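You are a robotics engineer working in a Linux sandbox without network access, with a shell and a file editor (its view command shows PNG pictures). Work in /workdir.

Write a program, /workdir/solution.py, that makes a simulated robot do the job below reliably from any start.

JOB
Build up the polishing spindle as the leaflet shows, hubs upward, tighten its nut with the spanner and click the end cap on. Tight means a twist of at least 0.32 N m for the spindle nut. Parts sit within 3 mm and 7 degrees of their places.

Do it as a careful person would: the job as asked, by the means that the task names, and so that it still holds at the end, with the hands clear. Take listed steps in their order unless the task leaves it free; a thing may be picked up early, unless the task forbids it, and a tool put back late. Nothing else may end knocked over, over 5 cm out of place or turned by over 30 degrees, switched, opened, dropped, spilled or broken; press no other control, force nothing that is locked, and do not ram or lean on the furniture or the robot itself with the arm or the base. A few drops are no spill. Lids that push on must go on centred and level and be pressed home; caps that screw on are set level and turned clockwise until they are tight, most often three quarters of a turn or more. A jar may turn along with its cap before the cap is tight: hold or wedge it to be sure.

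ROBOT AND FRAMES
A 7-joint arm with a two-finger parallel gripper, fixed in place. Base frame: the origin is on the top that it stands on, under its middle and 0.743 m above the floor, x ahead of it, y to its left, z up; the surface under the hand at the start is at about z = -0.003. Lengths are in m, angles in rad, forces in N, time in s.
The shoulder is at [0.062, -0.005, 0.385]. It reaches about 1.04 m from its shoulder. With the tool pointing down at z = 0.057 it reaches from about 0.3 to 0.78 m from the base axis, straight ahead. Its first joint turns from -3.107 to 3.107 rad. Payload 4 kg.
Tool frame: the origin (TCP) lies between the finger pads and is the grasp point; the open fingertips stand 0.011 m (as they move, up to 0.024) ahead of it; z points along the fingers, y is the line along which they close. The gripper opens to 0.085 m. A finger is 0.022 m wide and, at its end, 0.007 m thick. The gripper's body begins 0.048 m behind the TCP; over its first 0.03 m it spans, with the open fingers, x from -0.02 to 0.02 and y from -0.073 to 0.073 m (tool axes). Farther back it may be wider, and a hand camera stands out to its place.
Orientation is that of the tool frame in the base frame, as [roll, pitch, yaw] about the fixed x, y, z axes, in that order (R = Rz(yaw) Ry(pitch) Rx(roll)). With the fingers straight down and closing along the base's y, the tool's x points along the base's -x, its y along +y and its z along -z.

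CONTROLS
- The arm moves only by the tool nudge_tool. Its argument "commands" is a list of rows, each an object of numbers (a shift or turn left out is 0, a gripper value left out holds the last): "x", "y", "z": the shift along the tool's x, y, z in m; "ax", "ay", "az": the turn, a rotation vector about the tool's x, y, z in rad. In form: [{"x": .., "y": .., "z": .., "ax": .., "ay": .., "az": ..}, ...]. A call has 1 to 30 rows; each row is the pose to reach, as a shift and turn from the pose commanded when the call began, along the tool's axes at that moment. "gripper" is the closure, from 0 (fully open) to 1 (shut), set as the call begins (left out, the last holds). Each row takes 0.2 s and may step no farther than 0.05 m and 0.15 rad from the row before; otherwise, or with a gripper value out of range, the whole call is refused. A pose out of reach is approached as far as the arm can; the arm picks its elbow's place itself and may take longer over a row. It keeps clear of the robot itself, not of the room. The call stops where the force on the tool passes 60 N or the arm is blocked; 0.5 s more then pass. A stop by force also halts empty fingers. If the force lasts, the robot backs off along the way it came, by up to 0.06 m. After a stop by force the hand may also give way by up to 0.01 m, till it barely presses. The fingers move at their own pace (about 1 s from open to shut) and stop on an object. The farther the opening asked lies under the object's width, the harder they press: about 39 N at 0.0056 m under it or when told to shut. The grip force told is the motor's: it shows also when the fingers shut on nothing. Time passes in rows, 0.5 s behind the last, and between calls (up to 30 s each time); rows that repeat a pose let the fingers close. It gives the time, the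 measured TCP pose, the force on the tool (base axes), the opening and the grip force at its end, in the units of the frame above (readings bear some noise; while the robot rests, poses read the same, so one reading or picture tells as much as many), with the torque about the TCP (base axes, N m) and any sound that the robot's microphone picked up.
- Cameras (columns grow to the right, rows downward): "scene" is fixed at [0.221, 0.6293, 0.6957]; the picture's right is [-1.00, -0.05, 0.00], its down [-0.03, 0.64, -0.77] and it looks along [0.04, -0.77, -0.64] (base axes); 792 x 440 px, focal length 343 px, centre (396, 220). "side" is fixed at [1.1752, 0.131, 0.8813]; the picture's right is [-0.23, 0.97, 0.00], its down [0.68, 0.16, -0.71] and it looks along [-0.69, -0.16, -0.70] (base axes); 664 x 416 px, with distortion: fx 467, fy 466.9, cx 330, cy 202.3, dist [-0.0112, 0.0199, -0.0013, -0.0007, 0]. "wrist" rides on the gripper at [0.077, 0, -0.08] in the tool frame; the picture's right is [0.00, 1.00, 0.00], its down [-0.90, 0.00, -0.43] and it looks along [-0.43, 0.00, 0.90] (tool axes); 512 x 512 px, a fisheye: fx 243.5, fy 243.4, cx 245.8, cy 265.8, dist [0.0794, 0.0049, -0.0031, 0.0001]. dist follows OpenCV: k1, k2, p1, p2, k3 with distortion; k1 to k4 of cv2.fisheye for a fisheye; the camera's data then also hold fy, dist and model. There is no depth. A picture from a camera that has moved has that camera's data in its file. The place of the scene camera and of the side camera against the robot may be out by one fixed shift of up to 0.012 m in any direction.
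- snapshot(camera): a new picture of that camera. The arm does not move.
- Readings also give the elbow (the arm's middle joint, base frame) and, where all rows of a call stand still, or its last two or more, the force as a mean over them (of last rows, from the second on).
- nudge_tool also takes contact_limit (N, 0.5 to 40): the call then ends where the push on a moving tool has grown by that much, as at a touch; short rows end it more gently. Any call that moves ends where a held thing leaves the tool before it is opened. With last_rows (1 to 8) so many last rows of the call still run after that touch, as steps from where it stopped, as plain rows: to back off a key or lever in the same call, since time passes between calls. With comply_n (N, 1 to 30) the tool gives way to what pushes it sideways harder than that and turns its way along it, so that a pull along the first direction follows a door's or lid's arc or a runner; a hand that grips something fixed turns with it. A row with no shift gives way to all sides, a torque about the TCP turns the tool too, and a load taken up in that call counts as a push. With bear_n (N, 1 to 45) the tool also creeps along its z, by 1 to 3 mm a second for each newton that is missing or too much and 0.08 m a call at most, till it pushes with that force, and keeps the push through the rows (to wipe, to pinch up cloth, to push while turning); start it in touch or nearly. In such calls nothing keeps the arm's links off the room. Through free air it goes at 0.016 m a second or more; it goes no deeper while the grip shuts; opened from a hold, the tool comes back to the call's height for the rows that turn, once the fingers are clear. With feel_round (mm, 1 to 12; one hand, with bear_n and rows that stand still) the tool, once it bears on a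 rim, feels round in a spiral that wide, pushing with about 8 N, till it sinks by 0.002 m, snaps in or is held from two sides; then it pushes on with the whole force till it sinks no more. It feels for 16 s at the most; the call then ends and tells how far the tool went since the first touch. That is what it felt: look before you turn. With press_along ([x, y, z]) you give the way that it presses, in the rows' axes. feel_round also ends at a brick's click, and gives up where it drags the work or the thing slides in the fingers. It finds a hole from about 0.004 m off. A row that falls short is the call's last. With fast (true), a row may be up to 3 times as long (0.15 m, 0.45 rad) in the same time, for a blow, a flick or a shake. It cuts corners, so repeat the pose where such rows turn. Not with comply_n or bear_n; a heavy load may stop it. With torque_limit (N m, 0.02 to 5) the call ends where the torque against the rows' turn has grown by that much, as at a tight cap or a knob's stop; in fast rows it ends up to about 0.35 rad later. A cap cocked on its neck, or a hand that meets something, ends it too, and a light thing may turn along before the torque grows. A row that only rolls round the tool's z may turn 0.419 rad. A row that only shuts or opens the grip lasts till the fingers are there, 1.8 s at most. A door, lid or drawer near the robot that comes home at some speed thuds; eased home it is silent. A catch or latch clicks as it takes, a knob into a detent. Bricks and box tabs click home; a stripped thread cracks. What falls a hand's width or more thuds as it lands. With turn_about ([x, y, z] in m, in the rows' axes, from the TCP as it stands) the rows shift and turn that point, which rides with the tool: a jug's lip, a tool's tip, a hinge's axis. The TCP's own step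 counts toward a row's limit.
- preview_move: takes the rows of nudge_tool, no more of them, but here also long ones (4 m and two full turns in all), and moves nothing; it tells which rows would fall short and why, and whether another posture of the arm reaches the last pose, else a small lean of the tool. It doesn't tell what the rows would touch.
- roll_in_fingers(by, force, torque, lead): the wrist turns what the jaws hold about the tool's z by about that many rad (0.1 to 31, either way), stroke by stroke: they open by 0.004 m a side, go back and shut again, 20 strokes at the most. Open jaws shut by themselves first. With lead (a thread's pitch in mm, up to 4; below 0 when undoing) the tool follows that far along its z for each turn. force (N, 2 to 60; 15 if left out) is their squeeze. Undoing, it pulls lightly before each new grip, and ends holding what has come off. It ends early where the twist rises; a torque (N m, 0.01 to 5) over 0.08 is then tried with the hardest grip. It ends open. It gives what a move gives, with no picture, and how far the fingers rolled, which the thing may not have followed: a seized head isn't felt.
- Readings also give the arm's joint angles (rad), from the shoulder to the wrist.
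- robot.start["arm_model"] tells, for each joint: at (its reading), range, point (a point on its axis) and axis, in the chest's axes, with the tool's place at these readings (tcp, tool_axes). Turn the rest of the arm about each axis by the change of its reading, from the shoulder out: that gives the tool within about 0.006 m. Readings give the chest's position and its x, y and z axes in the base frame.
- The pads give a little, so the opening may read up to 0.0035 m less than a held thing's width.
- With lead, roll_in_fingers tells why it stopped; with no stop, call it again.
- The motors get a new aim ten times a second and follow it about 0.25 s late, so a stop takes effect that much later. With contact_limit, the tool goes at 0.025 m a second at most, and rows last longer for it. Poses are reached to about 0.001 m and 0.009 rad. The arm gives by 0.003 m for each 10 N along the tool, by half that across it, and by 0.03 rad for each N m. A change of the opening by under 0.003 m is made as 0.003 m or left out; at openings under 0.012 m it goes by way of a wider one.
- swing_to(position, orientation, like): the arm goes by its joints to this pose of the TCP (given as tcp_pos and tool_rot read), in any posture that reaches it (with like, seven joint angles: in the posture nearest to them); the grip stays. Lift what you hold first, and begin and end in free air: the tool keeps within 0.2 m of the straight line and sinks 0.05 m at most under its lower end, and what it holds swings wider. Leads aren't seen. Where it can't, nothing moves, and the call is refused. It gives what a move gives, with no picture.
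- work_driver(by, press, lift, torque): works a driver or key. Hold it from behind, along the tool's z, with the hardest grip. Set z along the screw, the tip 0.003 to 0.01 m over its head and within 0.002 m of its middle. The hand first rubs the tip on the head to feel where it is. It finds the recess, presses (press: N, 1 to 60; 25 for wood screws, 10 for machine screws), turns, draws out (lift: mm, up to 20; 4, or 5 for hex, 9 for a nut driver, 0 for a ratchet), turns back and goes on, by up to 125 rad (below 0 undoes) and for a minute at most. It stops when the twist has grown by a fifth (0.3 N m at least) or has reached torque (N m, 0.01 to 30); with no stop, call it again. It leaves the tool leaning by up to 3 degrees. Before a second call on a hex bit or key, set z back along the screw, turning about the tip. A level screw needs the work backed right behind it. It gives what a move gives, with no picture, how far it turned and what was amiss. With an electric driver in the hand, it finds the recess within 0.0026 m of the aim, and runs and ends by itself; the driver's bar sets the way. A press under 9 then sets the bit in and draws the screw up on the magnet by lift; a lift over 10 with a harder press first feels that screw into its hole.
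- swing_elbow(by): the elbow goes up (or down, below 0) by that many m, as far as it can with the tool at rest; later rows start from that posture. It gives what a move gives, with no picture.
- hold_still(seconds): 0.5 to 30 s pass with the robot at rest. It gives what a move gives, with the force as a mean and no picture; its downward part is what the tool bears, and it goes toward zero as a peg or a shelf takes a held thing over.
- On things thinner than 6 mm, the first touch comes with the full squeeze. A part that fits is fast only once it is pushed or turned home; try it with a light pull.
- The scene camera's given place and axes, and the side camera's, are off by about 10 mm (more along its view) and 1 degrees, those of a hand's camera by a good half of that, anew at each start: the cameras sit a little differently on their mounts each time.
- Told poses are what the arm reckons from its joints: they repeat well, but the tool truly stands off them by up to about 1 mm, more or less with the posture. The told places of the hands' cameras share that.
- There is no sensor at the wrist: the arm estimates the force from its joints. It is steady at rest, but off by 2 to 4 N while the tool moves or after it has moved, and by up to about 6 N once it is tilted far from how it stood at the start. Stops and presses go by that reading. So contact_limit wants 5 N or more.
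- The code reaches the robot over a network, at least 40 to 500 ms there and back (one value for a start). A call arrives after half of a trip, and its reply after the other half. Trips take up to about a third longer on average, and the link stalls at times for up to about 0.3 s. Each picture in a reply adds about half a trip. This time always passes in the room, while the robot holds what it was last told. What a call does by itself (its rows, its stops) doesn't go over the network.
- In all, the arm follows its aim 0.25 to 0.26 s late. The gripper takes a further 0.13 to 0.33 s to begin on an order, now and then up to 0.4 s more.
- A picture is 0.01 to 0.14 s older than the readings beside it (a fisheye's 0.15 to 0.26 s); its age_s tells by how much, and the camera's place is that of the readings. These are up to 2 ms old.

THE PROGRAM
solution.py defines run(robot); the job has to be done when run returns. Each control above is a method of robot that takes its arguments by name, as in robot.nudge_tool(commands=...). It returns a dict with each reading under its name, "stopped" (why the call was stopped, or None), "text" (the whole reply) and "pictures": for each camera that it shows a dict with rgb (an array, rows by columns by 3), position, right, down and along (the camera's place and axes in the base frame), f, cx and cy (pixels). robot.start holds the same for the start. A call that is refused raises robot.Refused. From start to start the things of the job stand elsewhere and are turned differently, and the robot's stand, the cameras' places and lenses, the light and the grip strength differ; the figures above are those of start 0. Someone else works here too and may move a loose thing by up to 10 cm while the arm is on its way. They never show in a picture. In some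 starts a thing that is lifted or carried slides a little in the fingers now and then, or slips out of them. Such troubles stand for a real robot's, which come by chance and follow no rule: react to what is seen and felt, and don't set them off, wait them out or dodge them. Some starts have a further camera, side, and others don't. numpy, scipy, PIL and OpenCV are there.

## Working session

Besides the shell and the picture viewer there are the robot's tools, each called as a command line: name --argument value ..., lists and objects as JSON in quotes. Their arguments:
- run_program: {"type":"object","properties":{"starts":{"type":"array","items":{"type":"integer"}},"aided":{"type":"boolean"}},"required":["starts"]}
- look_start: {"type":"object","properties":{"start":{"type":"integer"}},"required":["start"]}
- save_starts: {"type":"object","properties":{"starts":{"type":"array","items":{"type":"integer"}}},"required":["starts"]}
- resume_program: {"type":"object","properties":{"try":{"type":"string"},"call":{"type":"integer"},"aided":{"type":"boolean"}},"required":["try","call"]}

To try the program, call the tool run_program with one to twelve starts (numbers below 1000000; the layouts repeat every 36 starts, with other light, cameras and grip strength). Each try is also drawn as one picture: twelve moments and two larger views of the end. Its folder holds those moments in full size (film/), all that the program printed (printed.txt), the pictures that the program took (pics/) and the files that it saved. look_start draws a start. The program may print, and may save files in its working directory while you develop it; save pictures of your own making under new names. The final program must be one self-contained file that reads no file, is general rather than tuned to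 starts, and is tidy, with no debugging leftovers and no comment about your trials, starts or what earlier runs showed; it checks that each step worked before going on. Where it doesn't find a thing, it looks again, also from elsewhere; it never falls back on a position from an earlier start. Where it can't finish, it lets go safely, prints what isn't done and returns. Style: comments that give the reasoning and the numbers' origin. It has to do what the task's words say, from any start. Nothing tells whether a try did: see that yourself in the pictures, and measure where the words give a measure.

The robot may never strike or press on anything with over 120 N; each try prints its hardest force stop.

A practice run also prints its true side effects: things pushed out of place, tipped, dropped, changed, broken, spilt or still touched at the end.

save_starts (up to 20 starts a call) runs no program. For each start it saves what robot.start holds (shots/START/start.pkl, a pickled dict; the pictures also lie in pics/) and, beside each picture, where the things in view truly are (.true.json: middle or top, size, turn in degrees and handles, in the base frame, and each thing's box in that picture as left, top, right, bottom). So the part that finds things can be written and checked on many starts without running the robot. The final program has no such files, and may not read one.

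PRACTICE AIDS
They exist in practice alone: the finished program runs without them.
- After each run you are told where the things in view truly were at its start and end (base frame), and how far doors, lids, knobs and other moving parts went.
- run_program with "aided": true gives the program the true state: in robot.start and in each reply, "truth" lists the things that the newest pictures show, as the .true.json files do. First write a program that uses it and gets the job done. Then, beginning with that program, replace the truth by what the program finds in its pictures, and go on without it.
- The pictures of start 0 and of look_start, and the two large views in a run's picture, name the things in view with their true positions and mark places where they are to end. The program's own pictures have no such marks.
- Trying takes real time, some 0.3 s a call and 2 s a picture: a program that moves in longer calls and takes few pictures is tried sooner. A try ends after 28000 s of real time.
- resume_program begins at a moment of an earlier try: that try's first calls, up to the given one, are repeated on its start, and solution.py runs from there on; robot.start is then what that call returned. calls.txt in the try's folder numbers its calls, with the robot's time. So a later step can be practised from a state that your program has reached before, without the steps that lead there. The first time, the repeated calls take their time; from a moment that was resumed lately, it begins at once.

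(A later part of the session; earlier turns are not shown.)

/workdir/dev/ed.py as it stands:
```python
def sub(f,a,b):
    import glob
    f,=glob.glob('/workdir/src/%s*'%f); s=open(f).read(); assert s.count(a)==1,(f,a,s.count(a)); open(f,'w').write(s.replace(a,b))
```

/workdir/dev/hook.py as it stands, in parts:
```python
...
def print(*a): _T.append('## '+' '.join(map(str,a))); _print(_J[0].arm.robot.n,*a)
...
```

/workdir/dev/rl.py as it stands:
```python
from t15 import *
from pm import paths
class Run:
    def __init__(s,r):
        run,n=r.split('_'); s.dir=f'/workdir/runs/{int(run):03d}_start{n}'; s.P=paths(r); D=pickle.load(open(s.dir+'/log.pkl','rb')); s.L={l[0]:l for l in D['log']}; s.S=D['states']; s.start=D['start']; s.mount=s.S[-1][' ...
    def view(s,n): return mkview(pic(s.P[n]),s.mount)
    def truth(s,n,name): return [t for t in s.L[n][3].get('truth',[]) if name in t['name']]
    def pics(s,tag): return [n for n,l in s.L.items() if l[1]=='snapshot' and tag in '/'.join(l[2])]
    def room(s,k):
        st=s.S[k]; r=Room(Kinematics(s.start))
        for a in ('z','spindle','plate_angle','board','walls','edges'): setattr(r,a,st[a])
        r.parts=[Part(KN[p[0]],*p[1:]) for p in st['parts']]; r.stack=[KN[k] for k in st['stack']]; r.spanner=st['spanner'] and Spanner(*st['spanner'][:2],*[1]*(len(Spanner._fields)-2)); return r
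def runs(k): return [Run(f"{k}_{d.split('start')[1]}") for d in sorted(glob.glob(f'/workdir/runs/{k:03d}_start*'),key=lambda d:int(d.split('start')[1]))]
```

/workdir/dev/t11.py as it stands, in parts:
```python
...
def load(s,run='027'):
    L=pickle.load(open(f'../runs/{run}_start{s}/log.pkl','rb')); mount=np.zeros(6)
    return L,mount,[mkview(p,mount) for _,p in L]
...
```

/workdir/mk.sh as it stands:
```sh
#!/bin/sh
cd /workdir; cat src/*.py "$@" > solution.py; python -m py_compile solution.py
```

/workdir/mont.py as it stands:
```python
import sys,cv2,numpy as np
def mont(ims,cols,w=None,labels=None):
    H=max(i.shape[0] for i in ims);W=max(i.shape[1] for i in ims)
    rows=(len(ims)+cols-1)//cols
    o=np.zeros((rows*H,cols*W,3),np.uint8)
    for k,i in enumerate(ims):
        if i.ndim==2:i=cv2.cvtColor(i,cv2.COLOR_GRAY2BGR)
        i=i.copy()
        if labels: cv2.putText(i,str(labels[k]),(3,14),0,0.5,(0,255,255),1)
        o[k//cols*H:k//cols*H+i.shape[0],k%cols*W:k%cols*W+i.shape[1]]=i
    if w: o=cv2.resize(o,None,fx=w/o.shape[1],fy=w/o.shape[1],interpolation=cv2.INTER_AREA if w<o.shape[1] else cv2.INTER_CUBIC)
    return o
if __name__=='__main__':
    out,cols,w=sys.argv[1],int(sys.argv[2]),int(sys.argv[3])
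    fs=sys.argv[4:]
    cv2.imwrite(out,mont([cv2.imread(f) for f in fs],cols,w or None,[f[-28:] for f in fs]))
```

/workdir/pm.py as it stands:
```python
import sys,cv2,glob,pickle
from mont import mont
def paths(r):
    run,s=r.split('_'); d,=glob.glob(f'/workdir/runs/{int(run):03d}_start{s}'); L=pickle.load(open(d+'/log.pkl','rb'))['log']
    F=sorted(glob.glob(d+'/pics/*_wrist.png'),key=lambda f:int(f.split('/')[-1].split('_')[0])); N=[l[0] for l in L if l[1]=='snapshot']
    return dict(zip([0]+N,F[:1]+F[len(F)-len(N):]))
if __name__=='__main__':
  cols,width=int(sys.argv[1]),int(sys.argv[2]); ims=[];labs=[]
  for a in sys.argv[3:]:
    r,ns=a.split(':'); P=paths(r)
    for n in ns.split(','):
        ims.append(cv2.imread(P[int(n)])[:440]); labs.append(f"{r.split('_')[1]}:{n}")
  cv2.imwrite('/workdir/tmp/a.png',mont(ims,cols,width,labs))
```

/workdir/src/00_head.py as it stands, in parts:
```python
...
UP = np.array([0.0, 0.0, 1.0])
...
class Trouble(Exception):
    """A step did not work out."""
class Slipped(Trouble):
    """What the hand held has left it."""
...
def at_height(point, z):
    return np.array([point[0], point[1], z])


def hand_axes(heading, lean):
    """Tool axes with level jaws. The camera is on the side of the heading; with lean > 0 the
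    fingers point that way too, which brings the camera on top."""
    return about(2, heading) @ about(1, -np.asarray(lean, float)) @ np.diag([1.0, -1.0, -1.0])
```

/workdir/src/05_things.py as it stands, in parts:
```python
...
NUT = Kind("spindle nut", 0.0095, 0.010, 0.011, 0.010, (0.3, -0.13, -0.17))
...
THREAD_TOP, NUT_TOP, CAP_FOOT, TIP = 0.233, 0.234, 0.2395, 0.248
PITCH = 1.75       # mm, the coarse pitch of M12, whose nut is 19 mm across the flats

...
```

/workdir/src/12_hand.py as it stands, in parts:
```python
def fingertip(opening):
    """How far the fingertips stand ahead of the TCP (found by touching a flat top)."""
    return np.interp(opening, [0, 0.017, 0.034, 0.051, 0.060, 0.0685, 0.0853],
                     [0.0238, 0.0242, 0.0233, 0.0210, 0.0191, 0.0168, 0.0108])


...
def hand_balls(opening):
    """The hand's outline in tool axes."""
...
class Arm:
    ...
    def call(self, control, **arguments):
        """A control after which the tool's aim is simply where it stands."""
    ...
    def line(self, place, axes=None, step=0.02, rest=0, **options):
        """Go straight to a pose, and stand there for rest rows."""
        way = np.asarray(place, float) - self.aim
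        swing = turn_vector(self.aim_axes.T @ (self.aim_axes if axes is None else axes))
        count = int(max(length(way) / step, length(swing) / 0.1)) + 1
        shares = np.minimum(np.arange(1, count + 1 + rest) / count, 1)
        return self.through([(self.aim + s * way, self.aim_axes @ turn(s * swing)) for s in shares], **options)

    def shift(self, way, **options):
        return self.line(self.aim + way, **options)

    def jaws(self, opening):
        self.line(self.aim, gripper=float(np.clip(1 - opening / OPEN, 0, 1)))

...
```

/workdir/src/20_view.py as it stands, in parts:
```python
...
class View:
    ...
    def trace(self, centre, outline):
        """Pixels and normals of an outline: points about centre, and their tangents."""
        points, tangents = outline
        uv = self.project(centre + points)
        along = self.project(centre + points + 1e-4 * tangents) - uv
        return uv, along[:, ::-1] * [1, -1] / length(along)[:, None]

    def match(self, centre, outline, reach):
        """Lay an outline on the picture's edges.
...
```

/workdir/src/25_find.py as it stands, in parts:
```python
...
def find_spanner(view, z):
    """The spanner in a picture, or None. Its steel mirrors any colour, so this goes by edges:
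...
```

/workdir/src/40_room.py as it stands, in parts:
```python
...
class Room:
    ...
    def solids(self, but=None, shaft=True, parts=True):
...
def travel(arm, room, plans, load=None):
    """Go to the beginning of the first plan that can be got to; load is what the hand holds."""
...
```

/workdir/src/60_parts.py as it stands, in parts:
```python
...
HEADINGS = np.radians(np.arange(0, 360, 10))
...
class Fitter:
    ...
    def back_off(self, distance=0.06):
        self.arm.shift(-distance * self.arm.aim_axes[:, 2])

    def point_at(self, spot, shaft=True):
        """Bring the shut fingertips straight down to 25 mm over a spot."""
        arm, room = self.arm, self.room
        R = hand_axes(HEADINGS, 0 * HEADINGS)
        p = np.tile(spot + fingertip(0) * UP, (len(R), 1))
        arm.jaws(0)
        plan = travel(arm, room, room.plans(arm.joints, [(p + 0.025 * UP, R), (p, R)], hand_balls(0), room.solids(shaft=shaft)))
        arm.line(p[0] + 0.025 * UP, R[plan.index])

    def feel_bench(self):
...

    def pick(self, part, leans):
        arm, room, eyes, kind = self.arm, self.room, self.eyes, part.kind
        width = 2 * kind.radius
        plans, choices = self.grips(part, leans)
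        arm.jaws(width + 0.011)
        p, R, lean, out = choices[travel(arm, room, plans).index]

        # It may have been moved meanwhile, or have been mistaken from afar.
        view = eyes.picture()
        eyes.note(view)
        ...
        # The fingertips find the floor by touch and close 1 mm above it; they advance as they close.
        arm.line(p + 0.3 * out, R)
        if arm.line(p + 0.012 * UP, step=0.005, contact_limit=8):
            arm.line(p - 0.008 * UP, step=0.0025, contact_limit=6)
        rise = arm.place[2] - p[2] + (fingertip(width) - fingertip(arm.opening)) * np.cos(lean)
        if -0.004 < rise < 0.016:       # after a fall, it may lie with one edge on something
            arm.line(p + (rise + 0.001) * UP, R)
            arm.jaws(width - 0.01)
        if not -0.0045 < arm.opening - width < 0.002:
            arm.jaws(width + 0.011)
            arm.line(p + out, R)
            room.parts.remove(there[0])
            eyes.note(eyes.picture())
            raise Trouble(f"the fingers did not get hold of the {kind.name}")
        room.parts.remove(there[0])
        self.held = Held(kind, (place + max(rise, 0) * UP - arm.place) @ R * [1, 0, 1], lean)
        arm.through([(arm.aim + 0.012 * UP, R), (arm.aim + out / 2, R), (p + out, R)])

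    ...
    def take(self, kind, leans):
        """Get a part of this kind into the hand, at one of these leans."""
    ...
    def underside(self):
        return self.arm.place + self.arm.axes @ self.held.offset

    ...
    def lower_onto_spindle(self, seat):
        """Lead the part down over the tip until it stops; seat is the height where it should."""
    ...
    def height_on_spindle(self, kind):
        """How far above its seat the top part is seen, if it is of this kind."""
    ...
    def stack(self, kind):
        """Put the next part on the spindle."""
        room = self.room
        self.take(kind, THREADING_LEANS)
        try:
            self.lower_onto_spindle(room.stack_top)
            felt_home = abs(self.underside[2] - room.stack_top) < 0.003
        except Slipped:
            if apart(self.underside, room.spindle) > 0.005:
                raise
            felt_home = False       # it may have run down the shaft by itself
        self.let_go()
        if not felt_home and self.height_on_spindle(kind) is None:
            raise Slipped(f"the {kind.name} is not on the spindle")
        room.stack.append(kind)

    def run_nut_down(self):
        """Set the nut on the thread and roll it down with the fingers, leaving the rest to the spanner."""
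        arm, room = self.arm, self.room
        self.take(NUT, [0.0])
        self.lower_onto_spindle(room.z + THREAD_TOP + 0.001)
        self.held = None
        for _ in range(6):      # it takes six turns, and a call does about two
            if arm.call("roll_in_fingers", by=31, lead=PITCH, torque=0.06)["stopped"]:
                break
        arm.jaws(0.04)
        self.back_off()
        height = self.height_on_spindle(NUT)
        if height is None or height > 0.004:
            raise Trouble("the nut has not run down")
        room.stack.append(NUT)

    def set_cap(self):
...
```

```bash
cd /workdir; grep -n "^#" runs/036_start19/trace.txt | grep -v twist | cut -c1-200 | head -90; grep -c . runs/036_start19/trace.txt; grep -n "left the" runs/03[056]_start*/trace.txt | cut -c1-170
```

```text
2:# __init__ None
6:# find_spanner Spanner(middle=array([ 0.1709, -0.1029,  0.0122]), way=np.float64(1.5795229730548683), score=np.float64(0.5394854296549241))
20:# find_spanner Spanner(middle=array([ 0.2922, -0.1742,  0.0122]), way=np.float64(1.5707963267948966), score=np.float64(0.33432364398503217))
33:# follow_slot slot[-93.4 -4.0 0.0] side 1 pitch 0.6 yaw -76.3 true yaw -75.0 tilt 2 dc[0.4 -1.4 -0.1] ft[-7.1 5.9]
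36:# follow_slot slot[-93.4 -4.0 0.0] side 1 pitch 0.5 yaw -75.9 true yaw -75.0 tilt 2 dc[1.3 -1.6 -0.4] ft[-7.4 5.6]
41:# follow_slot slot[-93.6 -4.0 0.0] side 1 pitch 0.1 yaw 66.9 true yaw 68.0 tilt 2 dc[1.0 -1.3 -0.1] ft[-8.1 6.9]
44:# follow_slot slot[-94.4 -4.1 0.0] side 1 pitch 0.3 yaw 67.3 true yaw 69.0 tilt 2 dc[0.6 -1.0 -0.5] ft[-8.5 6.5]
45:# face_nut 49.3 52.0 [0.5 -3.8 234.0] pull 0.45
124:# follow_slot slot[-94.0 -4.0 0.0] side 1 pitch 1.6 yaw -78.9 true yaw -78.0 tilt 1 dc[0.3 -0.7 -5.3] ft[-13.3 2.7]
127:# follow_slot slot[-94.1 -4.0 0.0] side 1 pitch 0.1 yaw -78.8 true yaw -78.0 tilt 3 dc[0.4 -1.4 -5.0] ft[-16.0 6.0]
133:# follow_slot slot[-94.9 -4.1 0.0] side 1 pitch 0.0 yaw 78.0 true yaw 79.0 tilt 3 dc[0.8 -1.1 -4.7] ft[-16.7 7.3]
136:# follow_slot slot[-94.4 -4.0 0.0] side 1 pitch 0.4 yaw 78.0 true yaw 79.0 tilt 3 dc[-0.3 -0.8 -4.5] ft[-15.5 6.5]
139:# follow_slot slot[-93.9 -4.0 0.0] side 1 pitch -0.3 yaw 59.8 true yaw 61.0 tilt 3 dc[-0.0 -1.1 -5.2] ft[-17.2 6.8]
142:# follow_slot slot[-93.8 -4.0 0.0] side 1 pitch 0.1 yaw 59.5 true yaw 61.0 tilt 3 dc[-1.2 -0.9 -5.2] ft[-16.2 5.8]
143:# face_nut 37.5 52.0 [-0.9 -2.5 234.0] pull 0.25
192:# follow_slot slot[-94.0 -4.0 0.0] side 1 pitch 0.1 yaw -79.2 true yaw -78.0 tilt 3 dc[-0.4 -1.3 -5.1] ft[-16.1 5.9]
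195:# follow_slot slot[-93.9 -4.0 0.0] side 1 pitch 0.1 yaw -79.3 true yaw -78.0 tilt 3 dc[0.5 -0.4 -5.5] ft[-16.5 6.5]
200:# follow_slot slot[-94.3 -4.0 0.0] side 1 pitch -0.0 yaw 74.8 true yaw 76.0 tilt 3 dc[-0.2 -1.2 -4.9] ft[-15.9 7.1]
203:# follow_slot slot[-94.9 -4.1 0.0] side 1 pitch 0.6 yaw 74.7 true yaw 76.0 tilt 3 dc[0.0 -0.5 -5.2] ft[-16.2 5.8]
206:# follow_slot slot[-93.6 -4.0 0.0] side 1 pitch -0.3 yaw 59.1 true yaw 60.0 tilt 3 dc[-1.1 -0.6 -5.0] ft[-17.0 7.0]
209:# follow_slot slot[-94.2 -4.0 0.0] side 1 pitch 0.0 yaw 58.6 true yaw 60.0 tilt 3 dc[-0.1 -1.0 -5.2] ft[-16.2 6.8]
210:# face_nut 29.7 52.0 [-1.8 -3.2 234.0] pull 0.25
255:## Trying to tighten the nut and put the spanner back: it slipped out of the fingers.
262:# find_spanner Spanner(middle=array([ 0.5624, -0.2721,  0.0122]), way=np.float64(3.857177646907468), score=np.float64(0.352872753461251))
277:# follow_slot slot[-118.8 -4.1 0.0] side 1 pitch 2.6 yaw 92.2 true yaw 93.0 tilt 1 dc[0.9 -0.7 -2.6] ft[-9.5 4.5]
280:# follow_slot slot[-119.4 -4.1 0.0] side 1 pitch 0.0 yaw 92.8 true yaw 94.0 tilt 2 dc[0.9 -1.4 -3.1] ft[-12.1 6.9]
281:# face_nut 12.2 52.0 [0.9 -1.7 234.0] pull 0.7
394:# follow_slot slot[-118.8 -4.1 0.0] side 1 pitch 3.8 yaw -69.8 true yaw -69.0 tilt 2 dc[1.0 -1.4 -3.3] ft[-13.2 6.8]
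397:# follow_slot slot[-119.4 -4.1 0.0] side 1 pitch -0.0 yaw -69.9 true yaw -69.0 tilt 2 dc[1.6 -1.0 -3.4] ft[-13.4 6.6]
402:## Trying to tighten the nut and put the spanner back: it slipped out of the fingers.
409:# find_spanner Spanner(middle=array([ 0.7422, -0.1072,  0.0122]), way=np.float64(3.8048177693476384), score=np.float64(0.4531384319554844))
424:# follow_slot slot[-93.3 -4.0 0.0] side 1 pitch 3.2 yaw 66.2 true yaw 67.0 tilt 0 dc[0.2 -1.0 -3.4] ft[-10.4 2.6]
427:# follow_slot slot[-93.1 -4.0 0.0] side 1 pitch 0.8 yaw 66.4 true yaw 68.0 tilt 2 dc[0.1 -1.7 -3.6] ft[-14.6 6.4]
430:# follow_slot slot[-93.5 -4.0 0.0] side 1 pitch -0.4 yaw 80.5 true yaw 82.0 tilt 3 dc[0.2 -1.3 -3.9] ft[-15.9 8.1]
433:# follow_slot slot[-93.6 -4.0 0.0] side 1 pitch 0.6 yaw 80.0 true yaw 81.0 tilt 3 dc[0.7 -1.4 -3.7] ft[-14.7 7.3]
434:# face_nut 4.9 52.0 [3.2 0.3 234.0] pull 0.45
510:# follow_slot slot[-93.4 -4.0 0.0] side 1 pitch -0.7 yaw 56.8 true yaw 58.0 tilt 3 dc[1.2 -1.3 -4.0] ft[-16.0 8.0]
513:# follow_slot slot[-93.3 -4.0 0.0] side 1 pitch 0.2 yaw 56.1 true yaw 57.0 tilt 3 dc[1.0 -1.2 -3.9] ft[-14.9 7.1]
514:# face_nut 46.6 52.0 [1.2 -3.3 234.0] pull 0.45
590:# follow_slot slot[-93.7 -4.0 0.0] side 1 pitch 0.0 yaw 98.7 true yaw 100.0 tilt 3 dc[0.7 -1.1 -4.2] ft[-15.2 7.8]
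593:# follow_slot slot[-93.8 -4.0 0.0] side 1 pitch 0.3 yaw 97.8 true yaw 99.0 tilt 3 dc[1.0 -0.5 -4.1] ft[-16.1 7.9]
596:# follow_slot slot[-93.4 -4.0 0.0] side 1 pitch -0.6 yaw 84.7 true yaw 86.0 tilt 3 dc[0.9 -1.1 -4.0] ft[-16.0 9.0]
599:# follow_slot slot[-93.4 -4.0 0.0] side 1 pitch -0.0 yaw 84.1 true yaw 85.0 tilt 3 dc[0.8 -0.8 -4.1] ft[-15.1 6.9]
602:# follow_slot slot[-93.7 -4.0 0.0] side 1 pitch -0.5 yaw 60.0 true yaw 61.0 tilt 3 dc[0.9 -1.3 -4.1] ft[-16.1 7.9]
605:# follow_slot slot[-93.4 -4.0 0.0] side 1 pitch 0.8 yaw 59.6 true yaw 61.0 tilt 2 dc[0.1 -1.0 -3.6] ft[-14.6 6.4]
606:# face_nut 50.4 52.0 [2.1 -0.5 234.0] pull 0.7
718:# follow_slot slot[-93.6 -4.0 0.0] side 1 pitch -0.1 yaw 88.3 true yaw 90.0 tilt 3 dc[1.0 -0.4 -4.2] ft[-16.2 7.8]
721:# follow_slot slot[-93.7 -4.0 0.0] side 1 pitch 0.5 yaw 88.4 true yaw 90.0 tilt 3 dc[0.5 -1.0 -4.4] ft[-16.4 7.6]
722:# face_nut 8.1 52.0 [2.7 -1.5 234.0] pull 0.7
835:# follow_slot slot[-95.2 -4.1 0.0] side 1 pitch 5.0 yaw -74.5 true yaw -73.0 tilt 1 dc[1.0 -1.1 -8.7] ft[-14.6 -2.6]
838:# follow_slot slot[-95.5 -4.1 0.0] side 1 pitch 0.6 yaw -73.3 true yaw -72.0 tilt 5 dc[1.2 -0.7 -9.2] ft[-24.1 6.9]
843:# follow_slot slot[-95.6 -4.1 0.0] side 1 pitch -0.0 yaw 71.6 true yaw 73.0 tilt 5 dc[-0.4 -1.2 -9.0] ft[-25.0 8.0]
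846:# follow_slot slot[-95.0 -4.1 0.0] side 1 pitch 0.5 yaw 71.4 true yaw 73.0 tilt 5 dc[-0.7 -1.2 -8.5] ft[-24.5 7.5]
849:## Trying to tighten the nut and put the spanner back: it slipped out of the fingers.
856:# find_spanner Spanner(middle=array([ 0.7224, -0.1157,  0.0122]), way=np.float64(1.980948701013564), score=np.float64(0.32595066689262703))
867:## Trying to tighten the nut and put the spanner back: it slipped out of the fingers.
873:# find_spanner Spanner(middle=array([ 0.7175, -0.1133,  0.0122]), way=np.float64(2.0027653166634933), score=np.float64(0.34076008923727913))
889:# follow_slot slot[-92.7 -4.0 0.0] side -1 pitch 5.0 yaw -71.2 true yaw -67.0 tilt 179 dc[0.9 9.4 -6.9] ft[-13.7 0.3]
892:# follow_slot slot[-93.4 -4.0 0.0] side -1 pitch 0.1 yaw -34.9 true yaw -31.0 tilt 176 dc[1.3 9.6 -6.9] ft[-20.9 7.1]
896:# follow_slot slot[-93.0 -4.0 0.0] side -1 pitch 0.2 yaw -69.9 true yaw -66.0 tilt 176 dc[1.2 9.8 -7.1] ft[-22.1 7.9]
899:# follow_slot slot[-93.2 -4.0 0.0] side -1 pitch 0.0 yaw -69.8 true yaw -66.0 tilt 176 dc[1.9 10.1 -7.3] ft[-21.3 7.7]
905:# follow_slot slot[-92.6 -4.0 0.1] side -1 pitch 3.0 yaw 62.5 true yaw 67.0 tilt 177 dc[-0.1 9.8 -9.4] ft[-20.4 1.6]
908:# follow_slot slot[-92.3 -4.0 0.1] side -1 pitch -0.0 yaw 63.0 true yaw 67.0 tilt 175 dc[-0.5 9.4 -9.2] ft[-25.2 6.8]
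909:# face_nut 29.9 52.0 [2.8 2.7 234.0] pull 0.7
1024:# follow_slot slot[-93.0 -4.0 0.1] side -1 pitch 1.9 yaw -81.7 true yaw -78.0 tilt 176 dc[0.0 10.5 -9.5] ft[-23.5 4.5]
1027:# follow_slot slot[-93.1 -4.0 0.1] side -1 pitch -0.1 yaw -80.3 true yaw -76.0 tilt 174 dc[0.9 10.2 -9.3] ft[-26.3 7.7]
1030:# follow_slot slot[-92.8 -4.0 0.1] side -1 pitch -0.3 yaw -71.3 true yaw -67.0 tilt 174 dc[0.1 9.9 -8.9] ft[-25.9 8.1]
1033:# follow_slot slot[-92.9 -4.0 0.1] side -1 pitch 0.7 yaw -71.0 true yaw -67.0 tilt 175 dc[0.3 9.7 -9.2] ft[-25.2 6.8]
1036:# follow_slot slot[-92.9 -4.0 0.1] side -1 pitch -0.3 yaw -110.9 true yaw -107.0 tilt 174 dc[0.3 10.4 -9.2] ft[-27.2 7.8]
1039:# follow_slot slot[-92.9 -4.0 0.1] side -1 pitch 0.3 yaw -110.9 true yaw -107.0 tilt 175 dc[0.3 10.8 -9.6] ft[-25.6 6.4]
1040:# face_nut 32.3 52.0 [1.6 2.7 234.0] pull 0.7
1152:# follow_slot slot[-93.2 -4.0 0.1] side -1 pitch 0.7 yaw -79.4 true yaw -75.0 tilt 175 dc[0.4 10.4 -10.0] ft[-25.0 6.0]
1155:# follow_slot slot[-92.8 -4.0 0.1] side -1 pitch 0.4 yaw -78.1 true yaw -74.0 tilt 175 dc[-0.0 10.6 -9.5] ft[-25.5 6.5]
1156:# face_nut 2.9 52.0 [2.9 -2.1 234.0] pull 0.7
1268:# follow_slot slot[-93.0 -4.0 0.1] side -1 pitch 0.8 yaw -107.1 true yaw -103.0 tilt 175 dc[-0.1 10.8 -10.0] ft[-25.0 5.0]
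1271:# follow_slot slot[-93.0 -4.0 0.1] side -1 pitch 0.6 yaw -107.0 true yaw -103.0 tilt 175 dc[0.3 11.0 -9.7] ft[-25.8 6.2]
1272:# face_nut 19.5 52.0 [0.7 2.7 234.0] pull 0.7
1383:## Trying to tighten the nut and put the spanner back: it slipped out of the fingers.
1546:## Trying to tighten the nut and put the spanner back: the spanner is not to be seen.
1547:# persist ('tighten the nut and put the spanner back', False, 922)
1551:## left 2
1551
runs/030_start0/trace.txt:258:243 476 stack/take/pick [326.6 164.1 63.2] F[1 0 -2] o41.8 stopped in row 3: the held thing left the too 
runs/030_start6/trace.txt:481:427 964 tighten/take [249.4 291.0 115.7] F[-2 0 -2] o0.0 stopped in row 6: the held thing left the too 
runs/030_start8/trace.txt:53:57 158 carry/travel/swing/swing [705.7 -196.3 99.1] F[4 -2 1] o28.3 the held thing left the tool; the commanded p 
runs/030_start8/trace.txt:116:116 270 lower_onto_spindle/carry/travel/swing [679.1 -330.2 100.0] F[-1 6 1] o29.7 the held thing left the tool; the commanded p 
runs/030_start8/trace.txt:174:171 373 stack/take/pick [562.5 -113.3 64.7] F[-0 1 3] o14.0 stopped in row 3: the held thing left the too 
runs/030_start9/trace.txt:189:181 388 lower_onto_spindle/carry/travel/swing [469.1 239.5 162.0] F[-3 -2 0] o30.5 the held thing left the tool; the commanded p 
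runs/035_start13/trace.txt:101:102 269 stack/take/pick [824.8 -407.8 78.5] F[-2 2 -0] o29.5 stopped in row 3: the held thing left the too 
runs/035_start13/trace.txt:257:246 536 stack/take/set_down/carry [580.2 -331.4 59.4] F[-2 -1 1] o13.7 stopped in row 1: the held thing left the too 
runs/035_start13/trace.txt:380:360 738 run_nut_down/take/pick [401.9 -142.2 76.7] F[-2 0 1] o9.5 stopped in row 3: the held thing left the too 
runs/035_start16/trace.txt:52:57 162 stack/take/pick [657.5 -126.6 64.0] F[2 -3 1] o28.1 stopped in row 3: the held thing left the too 
runs/035_start18/trace.txt:94:95 213 stack/take/pick [927.3 247.1 80.5] F[-1 -0 1] o29.6 stopped in row 3: the held thing left the too 
runs/035_start19/trace.txt:249:236 515 stack/take/pick [353.8 -146.7 64.9] F[0 -2 -1] o41.1 stopped in row 3: the held thing left the too 
runs/035_start19/trace.txt:309:292 615 carry/travel/swing/swing_toward [314.4 -49.4 83.2] F[-1 -2 -0] o40.8 the held thing left the tool; the commanded p 
runs/035_start23/trace.txt:164:158 338 carry/travel/swing/swing_toward [568.7 -19.0 251.0] F[1 -0 0] o42.1 the held thing left the tool; the commanded p heard: thud
runs/035_start23/trace.txt:314:297 549 stack/take/pick [318.8 182.6 68.0] F[1 -1 0] o41.3 stopped in row 3: the held thing left the too 
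runs/036_start19/trace.txt:254:158 1142 face_nut/travel/swing/swing_toward [535.4 -230.8 274.0] F[1 2 2] o0.0 the held thing left the tool; the commanded p heard: thud
runs/036_start19/trace.txt:401:236 1305 face_nut/travel/swing/swing_toward [712.8 -126.7 348.9] F[3 -2 2] o0.0 the held thing left the tool; the commanded p heard: thud
runs/036_start19/trace.txt:848:452 1706 face_nut/travel/swing/swing_toward [756.6 -0.0 378.2] F[2 1 1] o0.0 the held thing left the tool; the commanded p heard: thud
runs/036_start19/trace.txt:866:471 1748 tighten/take [723.8 -118.0 50.5] F[1 -0 1] o0.0 stopped in row 3: the held thing left the too 
runs/036_start19/trace.txt:1382:708 2178 face_nut/travel/swing/swing_toward [625.1 80.4 285.0] F[0 -0 0] o0.0 the held thing left the tool; the commanded p heard: thud
```

```bash
cd /workdir; ls runs/036_start19 runs/036_start19/film; grep -h "follow_slot" runs/035_start*/trace.txt | cut -c1-150; python - <<'E'
import pickle
L=pickle.load(open('/workdir/runs/036_start19/log.pkl','rb'))['log']
for l in L[700:]:
    for t in l[3].get('truth',[]) if l[1]=='snapshot' else []:
        if t['name']=='spanner': print(l[0],t['centre'],t['tilt'],t['yaw'])
E
```

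```text
runs/036_start19:
calls.txt
film
film.png
log.pkl
pics
printed.txt
solution.py
trace.txt

runs/036_start19/film:
00_0s.png
01_71s.png
02_153s.png
03_275s.png
04_436s.png
05_662s.png
06_955s.png
07_1176s.png
08_1453s.png
09_1888s.png
10_2328s.png
11_2760s.png
349 PIC stroke/face_nut/follow_slot/picture
# follow_slot slot[-92.8 -4.0 0.0] side 1 pitch 1.8 yaw -96.0 true yaw -96.0 tilt 2 dc[1.2 -2.3 -1.0] ft[-8.0 6.0]
352 PIC stroke/face_nut/follow_slot/picture
# follow_slot slot[-93.4 -4.0 0.0] side 1 pitch 0.5 yaw -95.3 true yaw -95.0 tilt 3 dc[1.4 -2.4 -0.8] ft[-10.8 9.2]
397 PIC stroke/face_nut/follow_slot/picture
# follow_slot slot[-91.8 -3.9 -0.0] side 1 pitch -2.2 yaw -95.8 true yaw -95.0 tilt 4 dc[0.4 -2.3 -1.0] ft[-14.0 13.0]
400 PIC stroke/face_nut/follow_slot/picture
# follow_slot slot[-92.1 -4.0 -0.0] side 1 pitch 0.8 yaw -95.9 true yaw -96.0 tilt 2 dc[0.6 -1.8 -0.9] ft[-9.9 8.1]
431 PIC tighten/follow_slot/picture
# follow_slot slot[-91.8 -3.9 -0.0] side 1 pitch -2.3 yaw -126.1 true yaw -126.0 tilt 5 dc[0.4 -1.0 -1.2] ft[-16.2 13.8]
411 PIC stroke/face_nut/follow_slot/picture
# follow_slot slot[-93.9 -4.0 0.0] side 1 pitch 0.9 yaw 13.7 true yaw 15.0 tilt 2 dc[0.6 -0.9 0.2] ft[-6.8 6.2]
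414 PIC stroke/face_nut/follow_slot/picture
# follow_slot slot[-93.7 -4.0 0.0] side 1 pitch 0.3 yaw 13.8 true yaw 15.0 tilt 2 dc[0.1 -1.0 -0.4] ft[-7.4 7.6]
444 PIC tighten/follow_slot/picture
# follow_slot slot[-94.4 -4.1 0.0] side 1 pitch 1.1 yaw 3.1 true yaw 4.0 tilt 1 dc[1.1 -1.3 -0.5] ft[-7.5 6.5]
376 PIC stroke/face_nut/follow_slot/picture
# follow_slot slot[-93.5 -4.0 0.0] side 1 pitch 1.0 yaw 83.9 true yaw 85.0 tilt 2 dc[-0.2 -1.7 -0.4] ft[-6.5 6.5]
379 PIC stroke/face_nut/follow_slot/picture
# follow_slot slot[-93.6 -4.0 0.0] side 1 pitch 0.0 yaw 83.4 true yaw 85.0 tilt 2 dc[-0.2 -1.3 -0.2] ft[-8.2 7.8]
412 PIC tighten/follow_slot/picture
# follow_slot slot[-93.8 -4.0 0.0] side 1 pitch 0.5 yaw 81.3 true yaw 83.0 tilt 1 dc[0.2 -1.0 0.1] ft[-6.9 6.1]
369 PIC stroke/face_nut/follow_slot/picture
# follow_slot slot[-93.6 -4.0 0.0] side 1 pitch 0.6 yaw -86.5 true yaw -86.0 tilt 2 dc[-0.2 -1.2 -0.2] ft[-7.2 6.8]
372 PIC stroke/face_nut/follow_slot/picture
# follow_slot slot[-94.1 -4.0 0.0] side 1 pitch -0.2 yaw -85.8 true yaw -85.0 tilt 2 dc[0.4 -1.2 0.6] ft[-8.4 8.6]
402 PIC tighten/follow_slot/picture
# follow_slot slot[-94.7 -4.1 0.0] side 1 pitch -0.3 yaw -127.6 true yaw -127.0 tilt 2 dc[0.7 -1.3 0.2] ft[-9.8 9.2]
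387 PIC stroke/face_nut/follow_slot/picture
# follow_slot slot[-93.1 -4.0 0.0] side 1 pitch 1.3 yaw 63.4 true yaw 65.0 tilt 2 dc[0.4 -1.2 -0.6] ft[-6.6 5.4]
390 PIC stroke/face_nut/follow_slot/picture
# follow_slot slot[-93.1 -4.0 0.0] side 1 pitch 0.4 yaw 64.0 true yaw 65.0 tilt 2 dc[0.7 -1.8 -0.7] ft[-10.7 8.3]
422 PIC tighten/follow_slot/picture
# follow_slot slot[-93.8 -4.0 0.0] side 1 pitch 1.2 yaw 31.5 true yaw 33.0 tilt 1 dc[0.4 -1.0 -0.4] ft[-7.3 5.7]
364 PIC stroke/face_nut/follow_slot/picture
# follow_slot slot[-94.9 -4.1 0.0] side 1 pitch 1.1 yaw -86.4 true yaw -85.0 tilt 2 dc[1.2 -0.8 -0.4] ft[-6.4 5.6]
367 PIC stroke/face_nut/follow_slot/picture
# follow_slot slot[-94.8 -4.1 0.0] side 1 pitch 0.1 yaw -86.6 true yaw -85.0 tilt 2 dc[1.5 -0.0 -0.7] ft[-8.7 7.3]
412 PIC stroke/face_nut/follow_slot/picture
# follow_slot slot[-93.7 -4.0 0.0] side 1 pitch -0.0 yaw -86.7 true yaw -85.0 tilt 1 dc[1.2 -0.9 -0.0] ft[-8.0 8.0]
415 PIC stroke/face_nut/follow_slot/picture
# follow_slot slot[-93.7 -4.0 0.0] side 1 pitch -0.2 yaw -86.1 true yaw -85.0 tilt 1 dc[0.9 -0.5 -0.8] ft[-8.8 7.2]
460 PIC stroke/face_nut/follow_slot/picture
# follow_slot slot[-93.8 -4.0 0.0] side 1 pitch -0.2 yaw -86.6 true yaw -85.0 tilt 2 dc[1.8 -0.9 -0.3] ft[-9.3 8.7]
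463 PIC stroke/face_nut/follow_slot/picture
# follow_slot slot[-93.3 -4.0 0.0] side 1 pitch -0.5 yaw -85.3 true yaw -84.0 tilt 2 dc[1.6 -0.4 -0.9] ft[-10.0 8.0]
508 PIC stroke/face_nut/follow_slot/picture
# follow_slot slot[-94.2 -4.0 0.0] side 1 pitch -0.6 yaw -85.7 true yaw -84.0 tilt 2 dc[1.8 -0.8 -0.8] ft[-10.8 9.2]
511 PIC stroke/face_nut/follow_slot/picture
# follow_slot slot[-94.3 -4.0 0.0] side 1 pitch -0.4 yaw -85.7 true yaw -84.0 tilt 2 dc[2.1 -0.3 -0.6] ft[-9.7 8.3]
539 PIC tighten/follow_slot/picture
# follow_slot slot[-97.3 -4.2 0.0] side 1 pitch 0.1 yaw -118.8 true yaw -117.0 tilt 2 dc[1.8 -0.6 -1.8] ft[-10.8 8.2]
361 PIC stroke/face_nut/follow_slot/picture
# follow_slot slot[-93.9 -4.0 0.0] side 1 pitch 1.8 yaw 63.1 true yaw 64.0 tilt 2 dc[0.8 -0.9 -1.5] ft[-7.5 5.5]
364 PIC stroke/face_nut/follow_slot/picture
# follow_slot slot[-93.7 -4.0 0.0] side 1 pitch -0.1 yaw 64.4 true yaw 65.0 tilt 2 dc[0.8 -1.3 -1.0] ft[-9.0 8.0]
391 PIC tighten/follow_slot/picture
# follow_slot slot[-93.9 -4.0 0.0] side 1 pitch 1.3 yaw 31.0 true yaw 32.0 tilt 0 dc[0.1 -1.2 -0.3] ft[-6.3 4.7]
430 PIC stroke/face_nut/follow_slot/picture
# follow_slot slot[-93.3 -4.0 0.0] side 1 pitch 0.9 yaw 93.9 true yaw 95.0 tilt 2 dc[0.5 -1.7 0.8] ft[-6.2 6.8]
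433 PIC stroke/face_nut/follow_slot/picture
# follow_slot slot[-93.8 -4.0 0.0] side 1 pitch -0.0 yaw 93.9 true yaw 95.0 tilt 2 dc[1.2 -1.1 0.6] ft[-6.4 7.6]
462 PIC tighten/follow_slot/picture
# follow_slot slot[-94.6 -4.1 0.0] side 1 pitch 0.1 yaw 62.1 true yaw 63.0 tilt 2 dc[1.0 -0.9 0.1] ft[-8.8 8.2]
374 PIC stroke/face_nut/follow_slot/picture
# follow_slot slot[-104.4 -4.0 0.0] side 1 pitch 1.4 yaw -96.0 true yaw -95.0 tilt 1 dc[0.6 -2.3 0.3] ft[-6.7 7.3]
377 PIC stroke/face_nut/follow_slot/picture
# follow_slot slot[-104.4 -4.0 0.0] side 1 pitch 0.0 yaw -96.2 true yaw -95.0 tilt 2 dc[0.8 -1.4 0.7] ft[-7.3 8.7]
407 PIC tighten/follow_slot/picture
# follow_slot slot[-104.2 -4.0 0.0] side 1 pitch -0.4 yaw -136.7 true yaw -136.0 tilt 1 dc[1.0 -2.1 0.8] ft[-8.2 8.8]
378 PIC stroke/face_nut/follow_slot/picture
# follow_slot slot[-94.7 -4.1 0.0] side 1 pitch -0.0 yaw 103.2 true yaw 105.0 tilt 2 dc[1.0 -0.7 -0.0] ft[-7.0 6.0]
381 PIC stroke/face_nut/follow_slot/picture
# follow_slot slot[-95.4 -4.1 0.0] side 1 pitch 0.9 yaw 104.4 true yaw 106.0 tilt 2 dc[1.0 -0.8 -0.8] ft[-6.7 6.3]
410 PIC tighten/follow_slot/picture
# follow_slot slot[-95.1 -4.1 0.0] side 1 pitch 0.4 yaw 52.1 true yaw 54.0 tilt 0 dc[1.2 -1.2 -0.1] ft[-7.1 5.9]
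712 [0.584, 0.105, 0.0] 0 -74.0
715 [0.584, 0.105, 0.0] 0 -74.0
718 [0.584, 0.105, 0.0] 0 -74.0
727 [0.584, 0.105, 0.0] 0 -74.0
754 [0.584, 0.105, 0.0] 0 -74.0
825 [0.584, 0.105, 0.0] 0 -74.0
838 [0.584, 0.105, 0.0] 0 -74.0
845 [0.584, 0.105, 0.0] 0 -74.0
864 [0.584, 0.105, 0.0] 0 -74.0
```

```bash
cd /workdir; python pm.py 3 512 36_19:712,715,718
```

```text
(no output)
```

View /workdir/tmp/a.png

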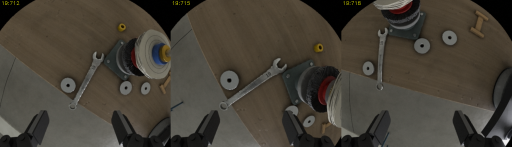

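```bash
cd /workdir/dev; cat > /tmp/e.py <<'E'
from ed import sub
sub('60','''    def point_at(self, spot, shaft=True):
        """Bring the shut fingertips straight down to 25 mm over a spot."""
        arm, room = self.arm, self.room
        R = hand_axes(HEADINGS, 0 * HEADINGS)
        p = np.tile(spot + fingertip(0) * UP, (len(R), 1))
        arm.jaws(0)
        plan = travel(arm, room, room.plans(arm.joints, [(p + 0.025 * UP, R), (p, R)], hand_balls(0), room.solids(shaft=shaft)))
        arm.line(p[0] + 0.025 * UP, R[plan.index])
''','''    def point_at(self, spot, opening=0.0, shaft=True):
        """Bring the fingertips straight down to 25 mm over a spot."""
        arm, room = self.arm, self.room
        R = hand_axes(HEADINGS, 0 * HEADINGS)
        p = np.tile(spot + fingertip(opening) * UP, (len(R), 1))
        arm.jaws(opening)
        plans = room.plans(arm.joints, [(p + 0.025 * UP, R), (p, R)], hand_balls(opening), room.solids(shaft=shaft))
        arm.line(p[0] + 0.025 * UP, R[travel(arm, room, plans).index])
''')
sub('60','''            felt_home = abs(self.underside[2] - room.stack_top) < 0.003
''','''            felt_home = abs(self.underside[2] - room.stack_top) < 0.003 and self.has_hold(kind)
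''')
sub('60','''        if not -0.0045 < arm.opening - width < 0.002:
''','''        if not self.has_hold(kind):
''')
sub('60','''    def pick(self, part, leans):
''','''    def has_hold(self, kind):
        """Whether the jaws stand at the part's width, less the pads' give."""
        return -0.0045 < self.arm.opening - 2 * kind.radius < 0.002

    def pick(self, part, leans):
''')
sub('60','''    def run_nut_down(self):
        """Set the nut on the thread and roll it down with the fingers, leaving the rest to the spanner."""
        arm, room = self.arm, self.room
        self.take(NUT, [0.0])
        self.lower_onto_spindle(room.z + THREAD_TOP + 0.001)
        self.held = None
        for _ in range(6):      # it takes six turns, and a call does about two
            if arm.call("roll_in_fingers", by=31, lead=PITCH, torque=0.06)["stopped"]:
                break
        arm.jaws(0.04)
        self.back_off()
        height = self.height_on_spindle(NUT)
        if height is None or height > 0.004:
            raise Trouble("the nut has not run down")
        room.stack.append(NUT)
''','''    def roll_nut(self, height):
        """Roll the nut down from this height over its seat until it just touches. Gives its new height."""
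        arm, left = self.arm, 2 * np.pi * height / PITCH
        for _ in range(8):
            reply = arm.call("roll_in_fingers", by=31, lead=1000 * PITCH, torque=0.06)
            left -= reply["fingers rolled"]
            # Noise can feign so small a twist: an early stop counts only if it comes again at once.
            if reply["stopped"] and (left < 0 or reply["fingers rolled"] < 1):
                break
        arm.jaws(0.04)
        self.back_off()
        height = self.height_on_spindle(NUT)
        if height is None:
            raise Slipped("the nut is not on the spindle")
        return height

    def run_nut_down(self):
        """Set the nut on the thread and roll it down with the fingers, leaving the rest to the spanner."""
        room = self.room
        self.take(NUT, [0.0])
        self.lower_onto_spindle(room.z + THREAD_TOP + 0.001)
        self.held = None
        height = self.roll_nut(room.z + THREAD_TOP - room.stack_top)
        for _ in range(2):
            if height > 0.004:
                self.point_at(at_height(room.spindle, room.stack_top + height + 0.002), 0.04, shaft=False)
                self.arm.shift(-0.025 * UP, step=0.003, contact_limit=8)
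                height = self.roll_nut(height)
        if height > 0.004:
            raise Trouble("the nut has not run down")
        room.stack.append(NUT)
''')
sub('05','PITCH = 1.75       # mm, the coarse','PITCH = 0.00175    # the coarse')
E
python /tmp/e.py; cd ..; ./mk.sh dev/hook.py; python - <<'E'
import pickle,glob,re
# opening at seat vs width
W={'shaft collar':38,'flange':52,'spacer':24,'thrust washer':30,'felt wheel':40,'brush wheel':40,'mop wheel':40,'spindle nut':19,'end cap':22}
import collections; R=collections.defaultdict(list)
for f in glob.glob('runs/03[05]_*/trace.txt'):
    T=open(f).read().split('\n')
    for i,l in enumerate(T):
        m=re.match(r'# lower_onto_spindle ([a-z ]+) \[',l)
        if m: R[m[1]].append(float(re.search(r' o([\d.]+)',T[i-1])[1])-W[m[1]])
for k,v in R.items(): print(k,round(min(v),1),round(max(v),1),len(v))
E
grep -h top_of_stack runs/03[05]_*/trace.txt | cut -c1-70 | sort | uniq -c | sort -k4 | head -40; cat dev/t15.py | head -30
```

```text
shaft collar -2.1 0.1 24
flange -2.7 0.2 139
felt wheel -2.1 0.0 24
spacer -1.3 0.2 47
brush wheel -2.0 0.0 23
mop wheel -2.0 0.1 22
thrust washer -1.7 0.1 22
spindle nut -0.4 0.3 22
end cap -0.5 0.1 18
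      1 # top_of_stack ('felt wheel', np.float64(-0.00146098209106435))
      1 # top_of_stack ('felt wheel', np.float64(0.0008836818690704934))
      1 # top_of_stack ('felt wheel', np.float64(0.001772685659930301))
      1 # top_of_stack ('spindle nut', np.float64(-0.00028188453617472575))
      1 # top_of_stack ('spindle nut', np.float64(-0.00033910869757228235))
      1 # top_of_stack ('spindle nut', np.float64(-0.0004405914346684303))
      1 # top_of_stack ('spindle nut', np.float64(-0.0004722544512235638))
      1 # top_of_stack ('spindle nut', np.float64(-0.0004905169899019901))
      1 # top_of_stack ('spindle nut', np.float64(-0.000583067219379535))
      1 # top_of_stack ('spindle nut', np.float64(-0.0005936855266873431))
      1 # top_of_stack ('spindle nut', np.float64(-0.0006582412154191031))
      1 # top_of_stack ('spindle nut', np.float64(-0.0006595137348894275))
      1 # top_of_stack ('spindle nut', np.float64(-0.0010481755893854972))
      1 # top_of_stack ('spindle nut', np.float64(-0.0011668614616179296))
      1 # top_of_stack ('spindle nut', np.float64(-0.0012519066370786924))
      1 # top_of_stack ('spindle nut', np.float64(-0.001554557774756521))
      1 # top_of_stack ('spindle nut', np.float64(-0.0015694341259853972))
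      1 # top_of_stack ('spindle nut', np.float64(-0.0017875220144325243))
      1 # top_of_stack ('spindle nut', np.float64(-0.0017964055456759498))
      1 # top_of_stack ('spindle nut', np.float64(-8.491565281049107e-05))
      1 # top_of_stack ('spindle nut', np.float64(-8.777326515491124e-05))
      1 # top_of_stack ('spindle nut', np.float64(0.00014377134230778021))
      1 # top_of_stack ('spindle nut', np.float64(0.00031671307193351095))
      1 # top_of_stack ('spindle nut', np.float64(0.0009450006768633723))
      1 # top_of_stack ('spindle nut', np.float64(0.002070557676321888))
from t14 import *
def strip(v,c,ang,half=(.135,.05),step=.0005):
    x,y=np.meshgrid(np.arange(-half[0],half[0],step),np.arange(half[1],-half[1],-step)); P=c+np.dstack([x,y,0*x])@about(2,ang).T
    return cv2.remap(v.bgr,v.project(P).astype(np.float32),None,cv2.INTER_CUBIC)
if __name__=='__main__':
  ims=[];labs=[]
  for s in SS:
    L,a,room,e=world(s); T=[t for t in truth(s) if t['name'] in KN]; room.z=np.mean([t['foot_top_z'][0] for t in T]); e.calibrate(.0001)
    sp=[t for r,_ in L for t in r['truth'] if t['name']=='spanner'][0]; c=at_height(sp['centre'],room.z+SPANNER_HEIGHT); an=np.radians(sp['yaw'])+np.pi
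    pickle.dump((e.mount,room),open(f'../tmp/room{s}.pkl','wb'))
    for c,an in [(c,an)]+([room.spanner] if apart(c,room.spanner[0])>.03 else []):
        v=min((v for v in e.views if v.sees(c)[0]),key=lambda v:v.pixel_size(c)); ims.append(strip(v,c,an)); labs.append(f'{s} {v.pixel_size(c)*1e3:.1f}')
  cv2.imwrite('../tmp/a.png',mont(ims,3,1600,labs))Traceback (most recent call last):
  File "/tmp/e.py", line 1, in <module>
    from ed import sub
ModuleNotFoundError: No module named 'ed'
```

```bash
cd /workdir/dev; PYTHONPATH=. python /tmp/e.py; cd ..; ./mk.sh dev/hook.py; cat > dev/t50.py <<'E'
from rl import *
import sys
def test(r,ns):
    for n in ns:
        v=r.view(n); s=find_spanner(v,r.z); t=r.truth(n,'spanner'); t=[x for x in t if x['name']=='spanner']
        yield n,s,t
r=Run('36_19'); r.mount=Run('35_19').mount; r.z=Run('35_19').z
for n,s,t in test(r,[712,715,718,727,754,825,838,845,864]): print(n,s,t and t[0]['centre'])
E
cd dev; python t50.py
```

```text
712 None [0.584, 0.105, 0.0]
715 None [0.584, 0.105, 0.0]
718 None [0.584, 0.105, 0.0]
727 None [0.584, 0.105, 0.0]
754 None [0.584, 0.105, 0.0]
825 None [0.584, 0.105, 0.0]
838 None [0.584, 0.105, 0.0]
845 None [0.584, 0.105, 0.0]
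864 None [0.584, 0.105, 0.0]
```

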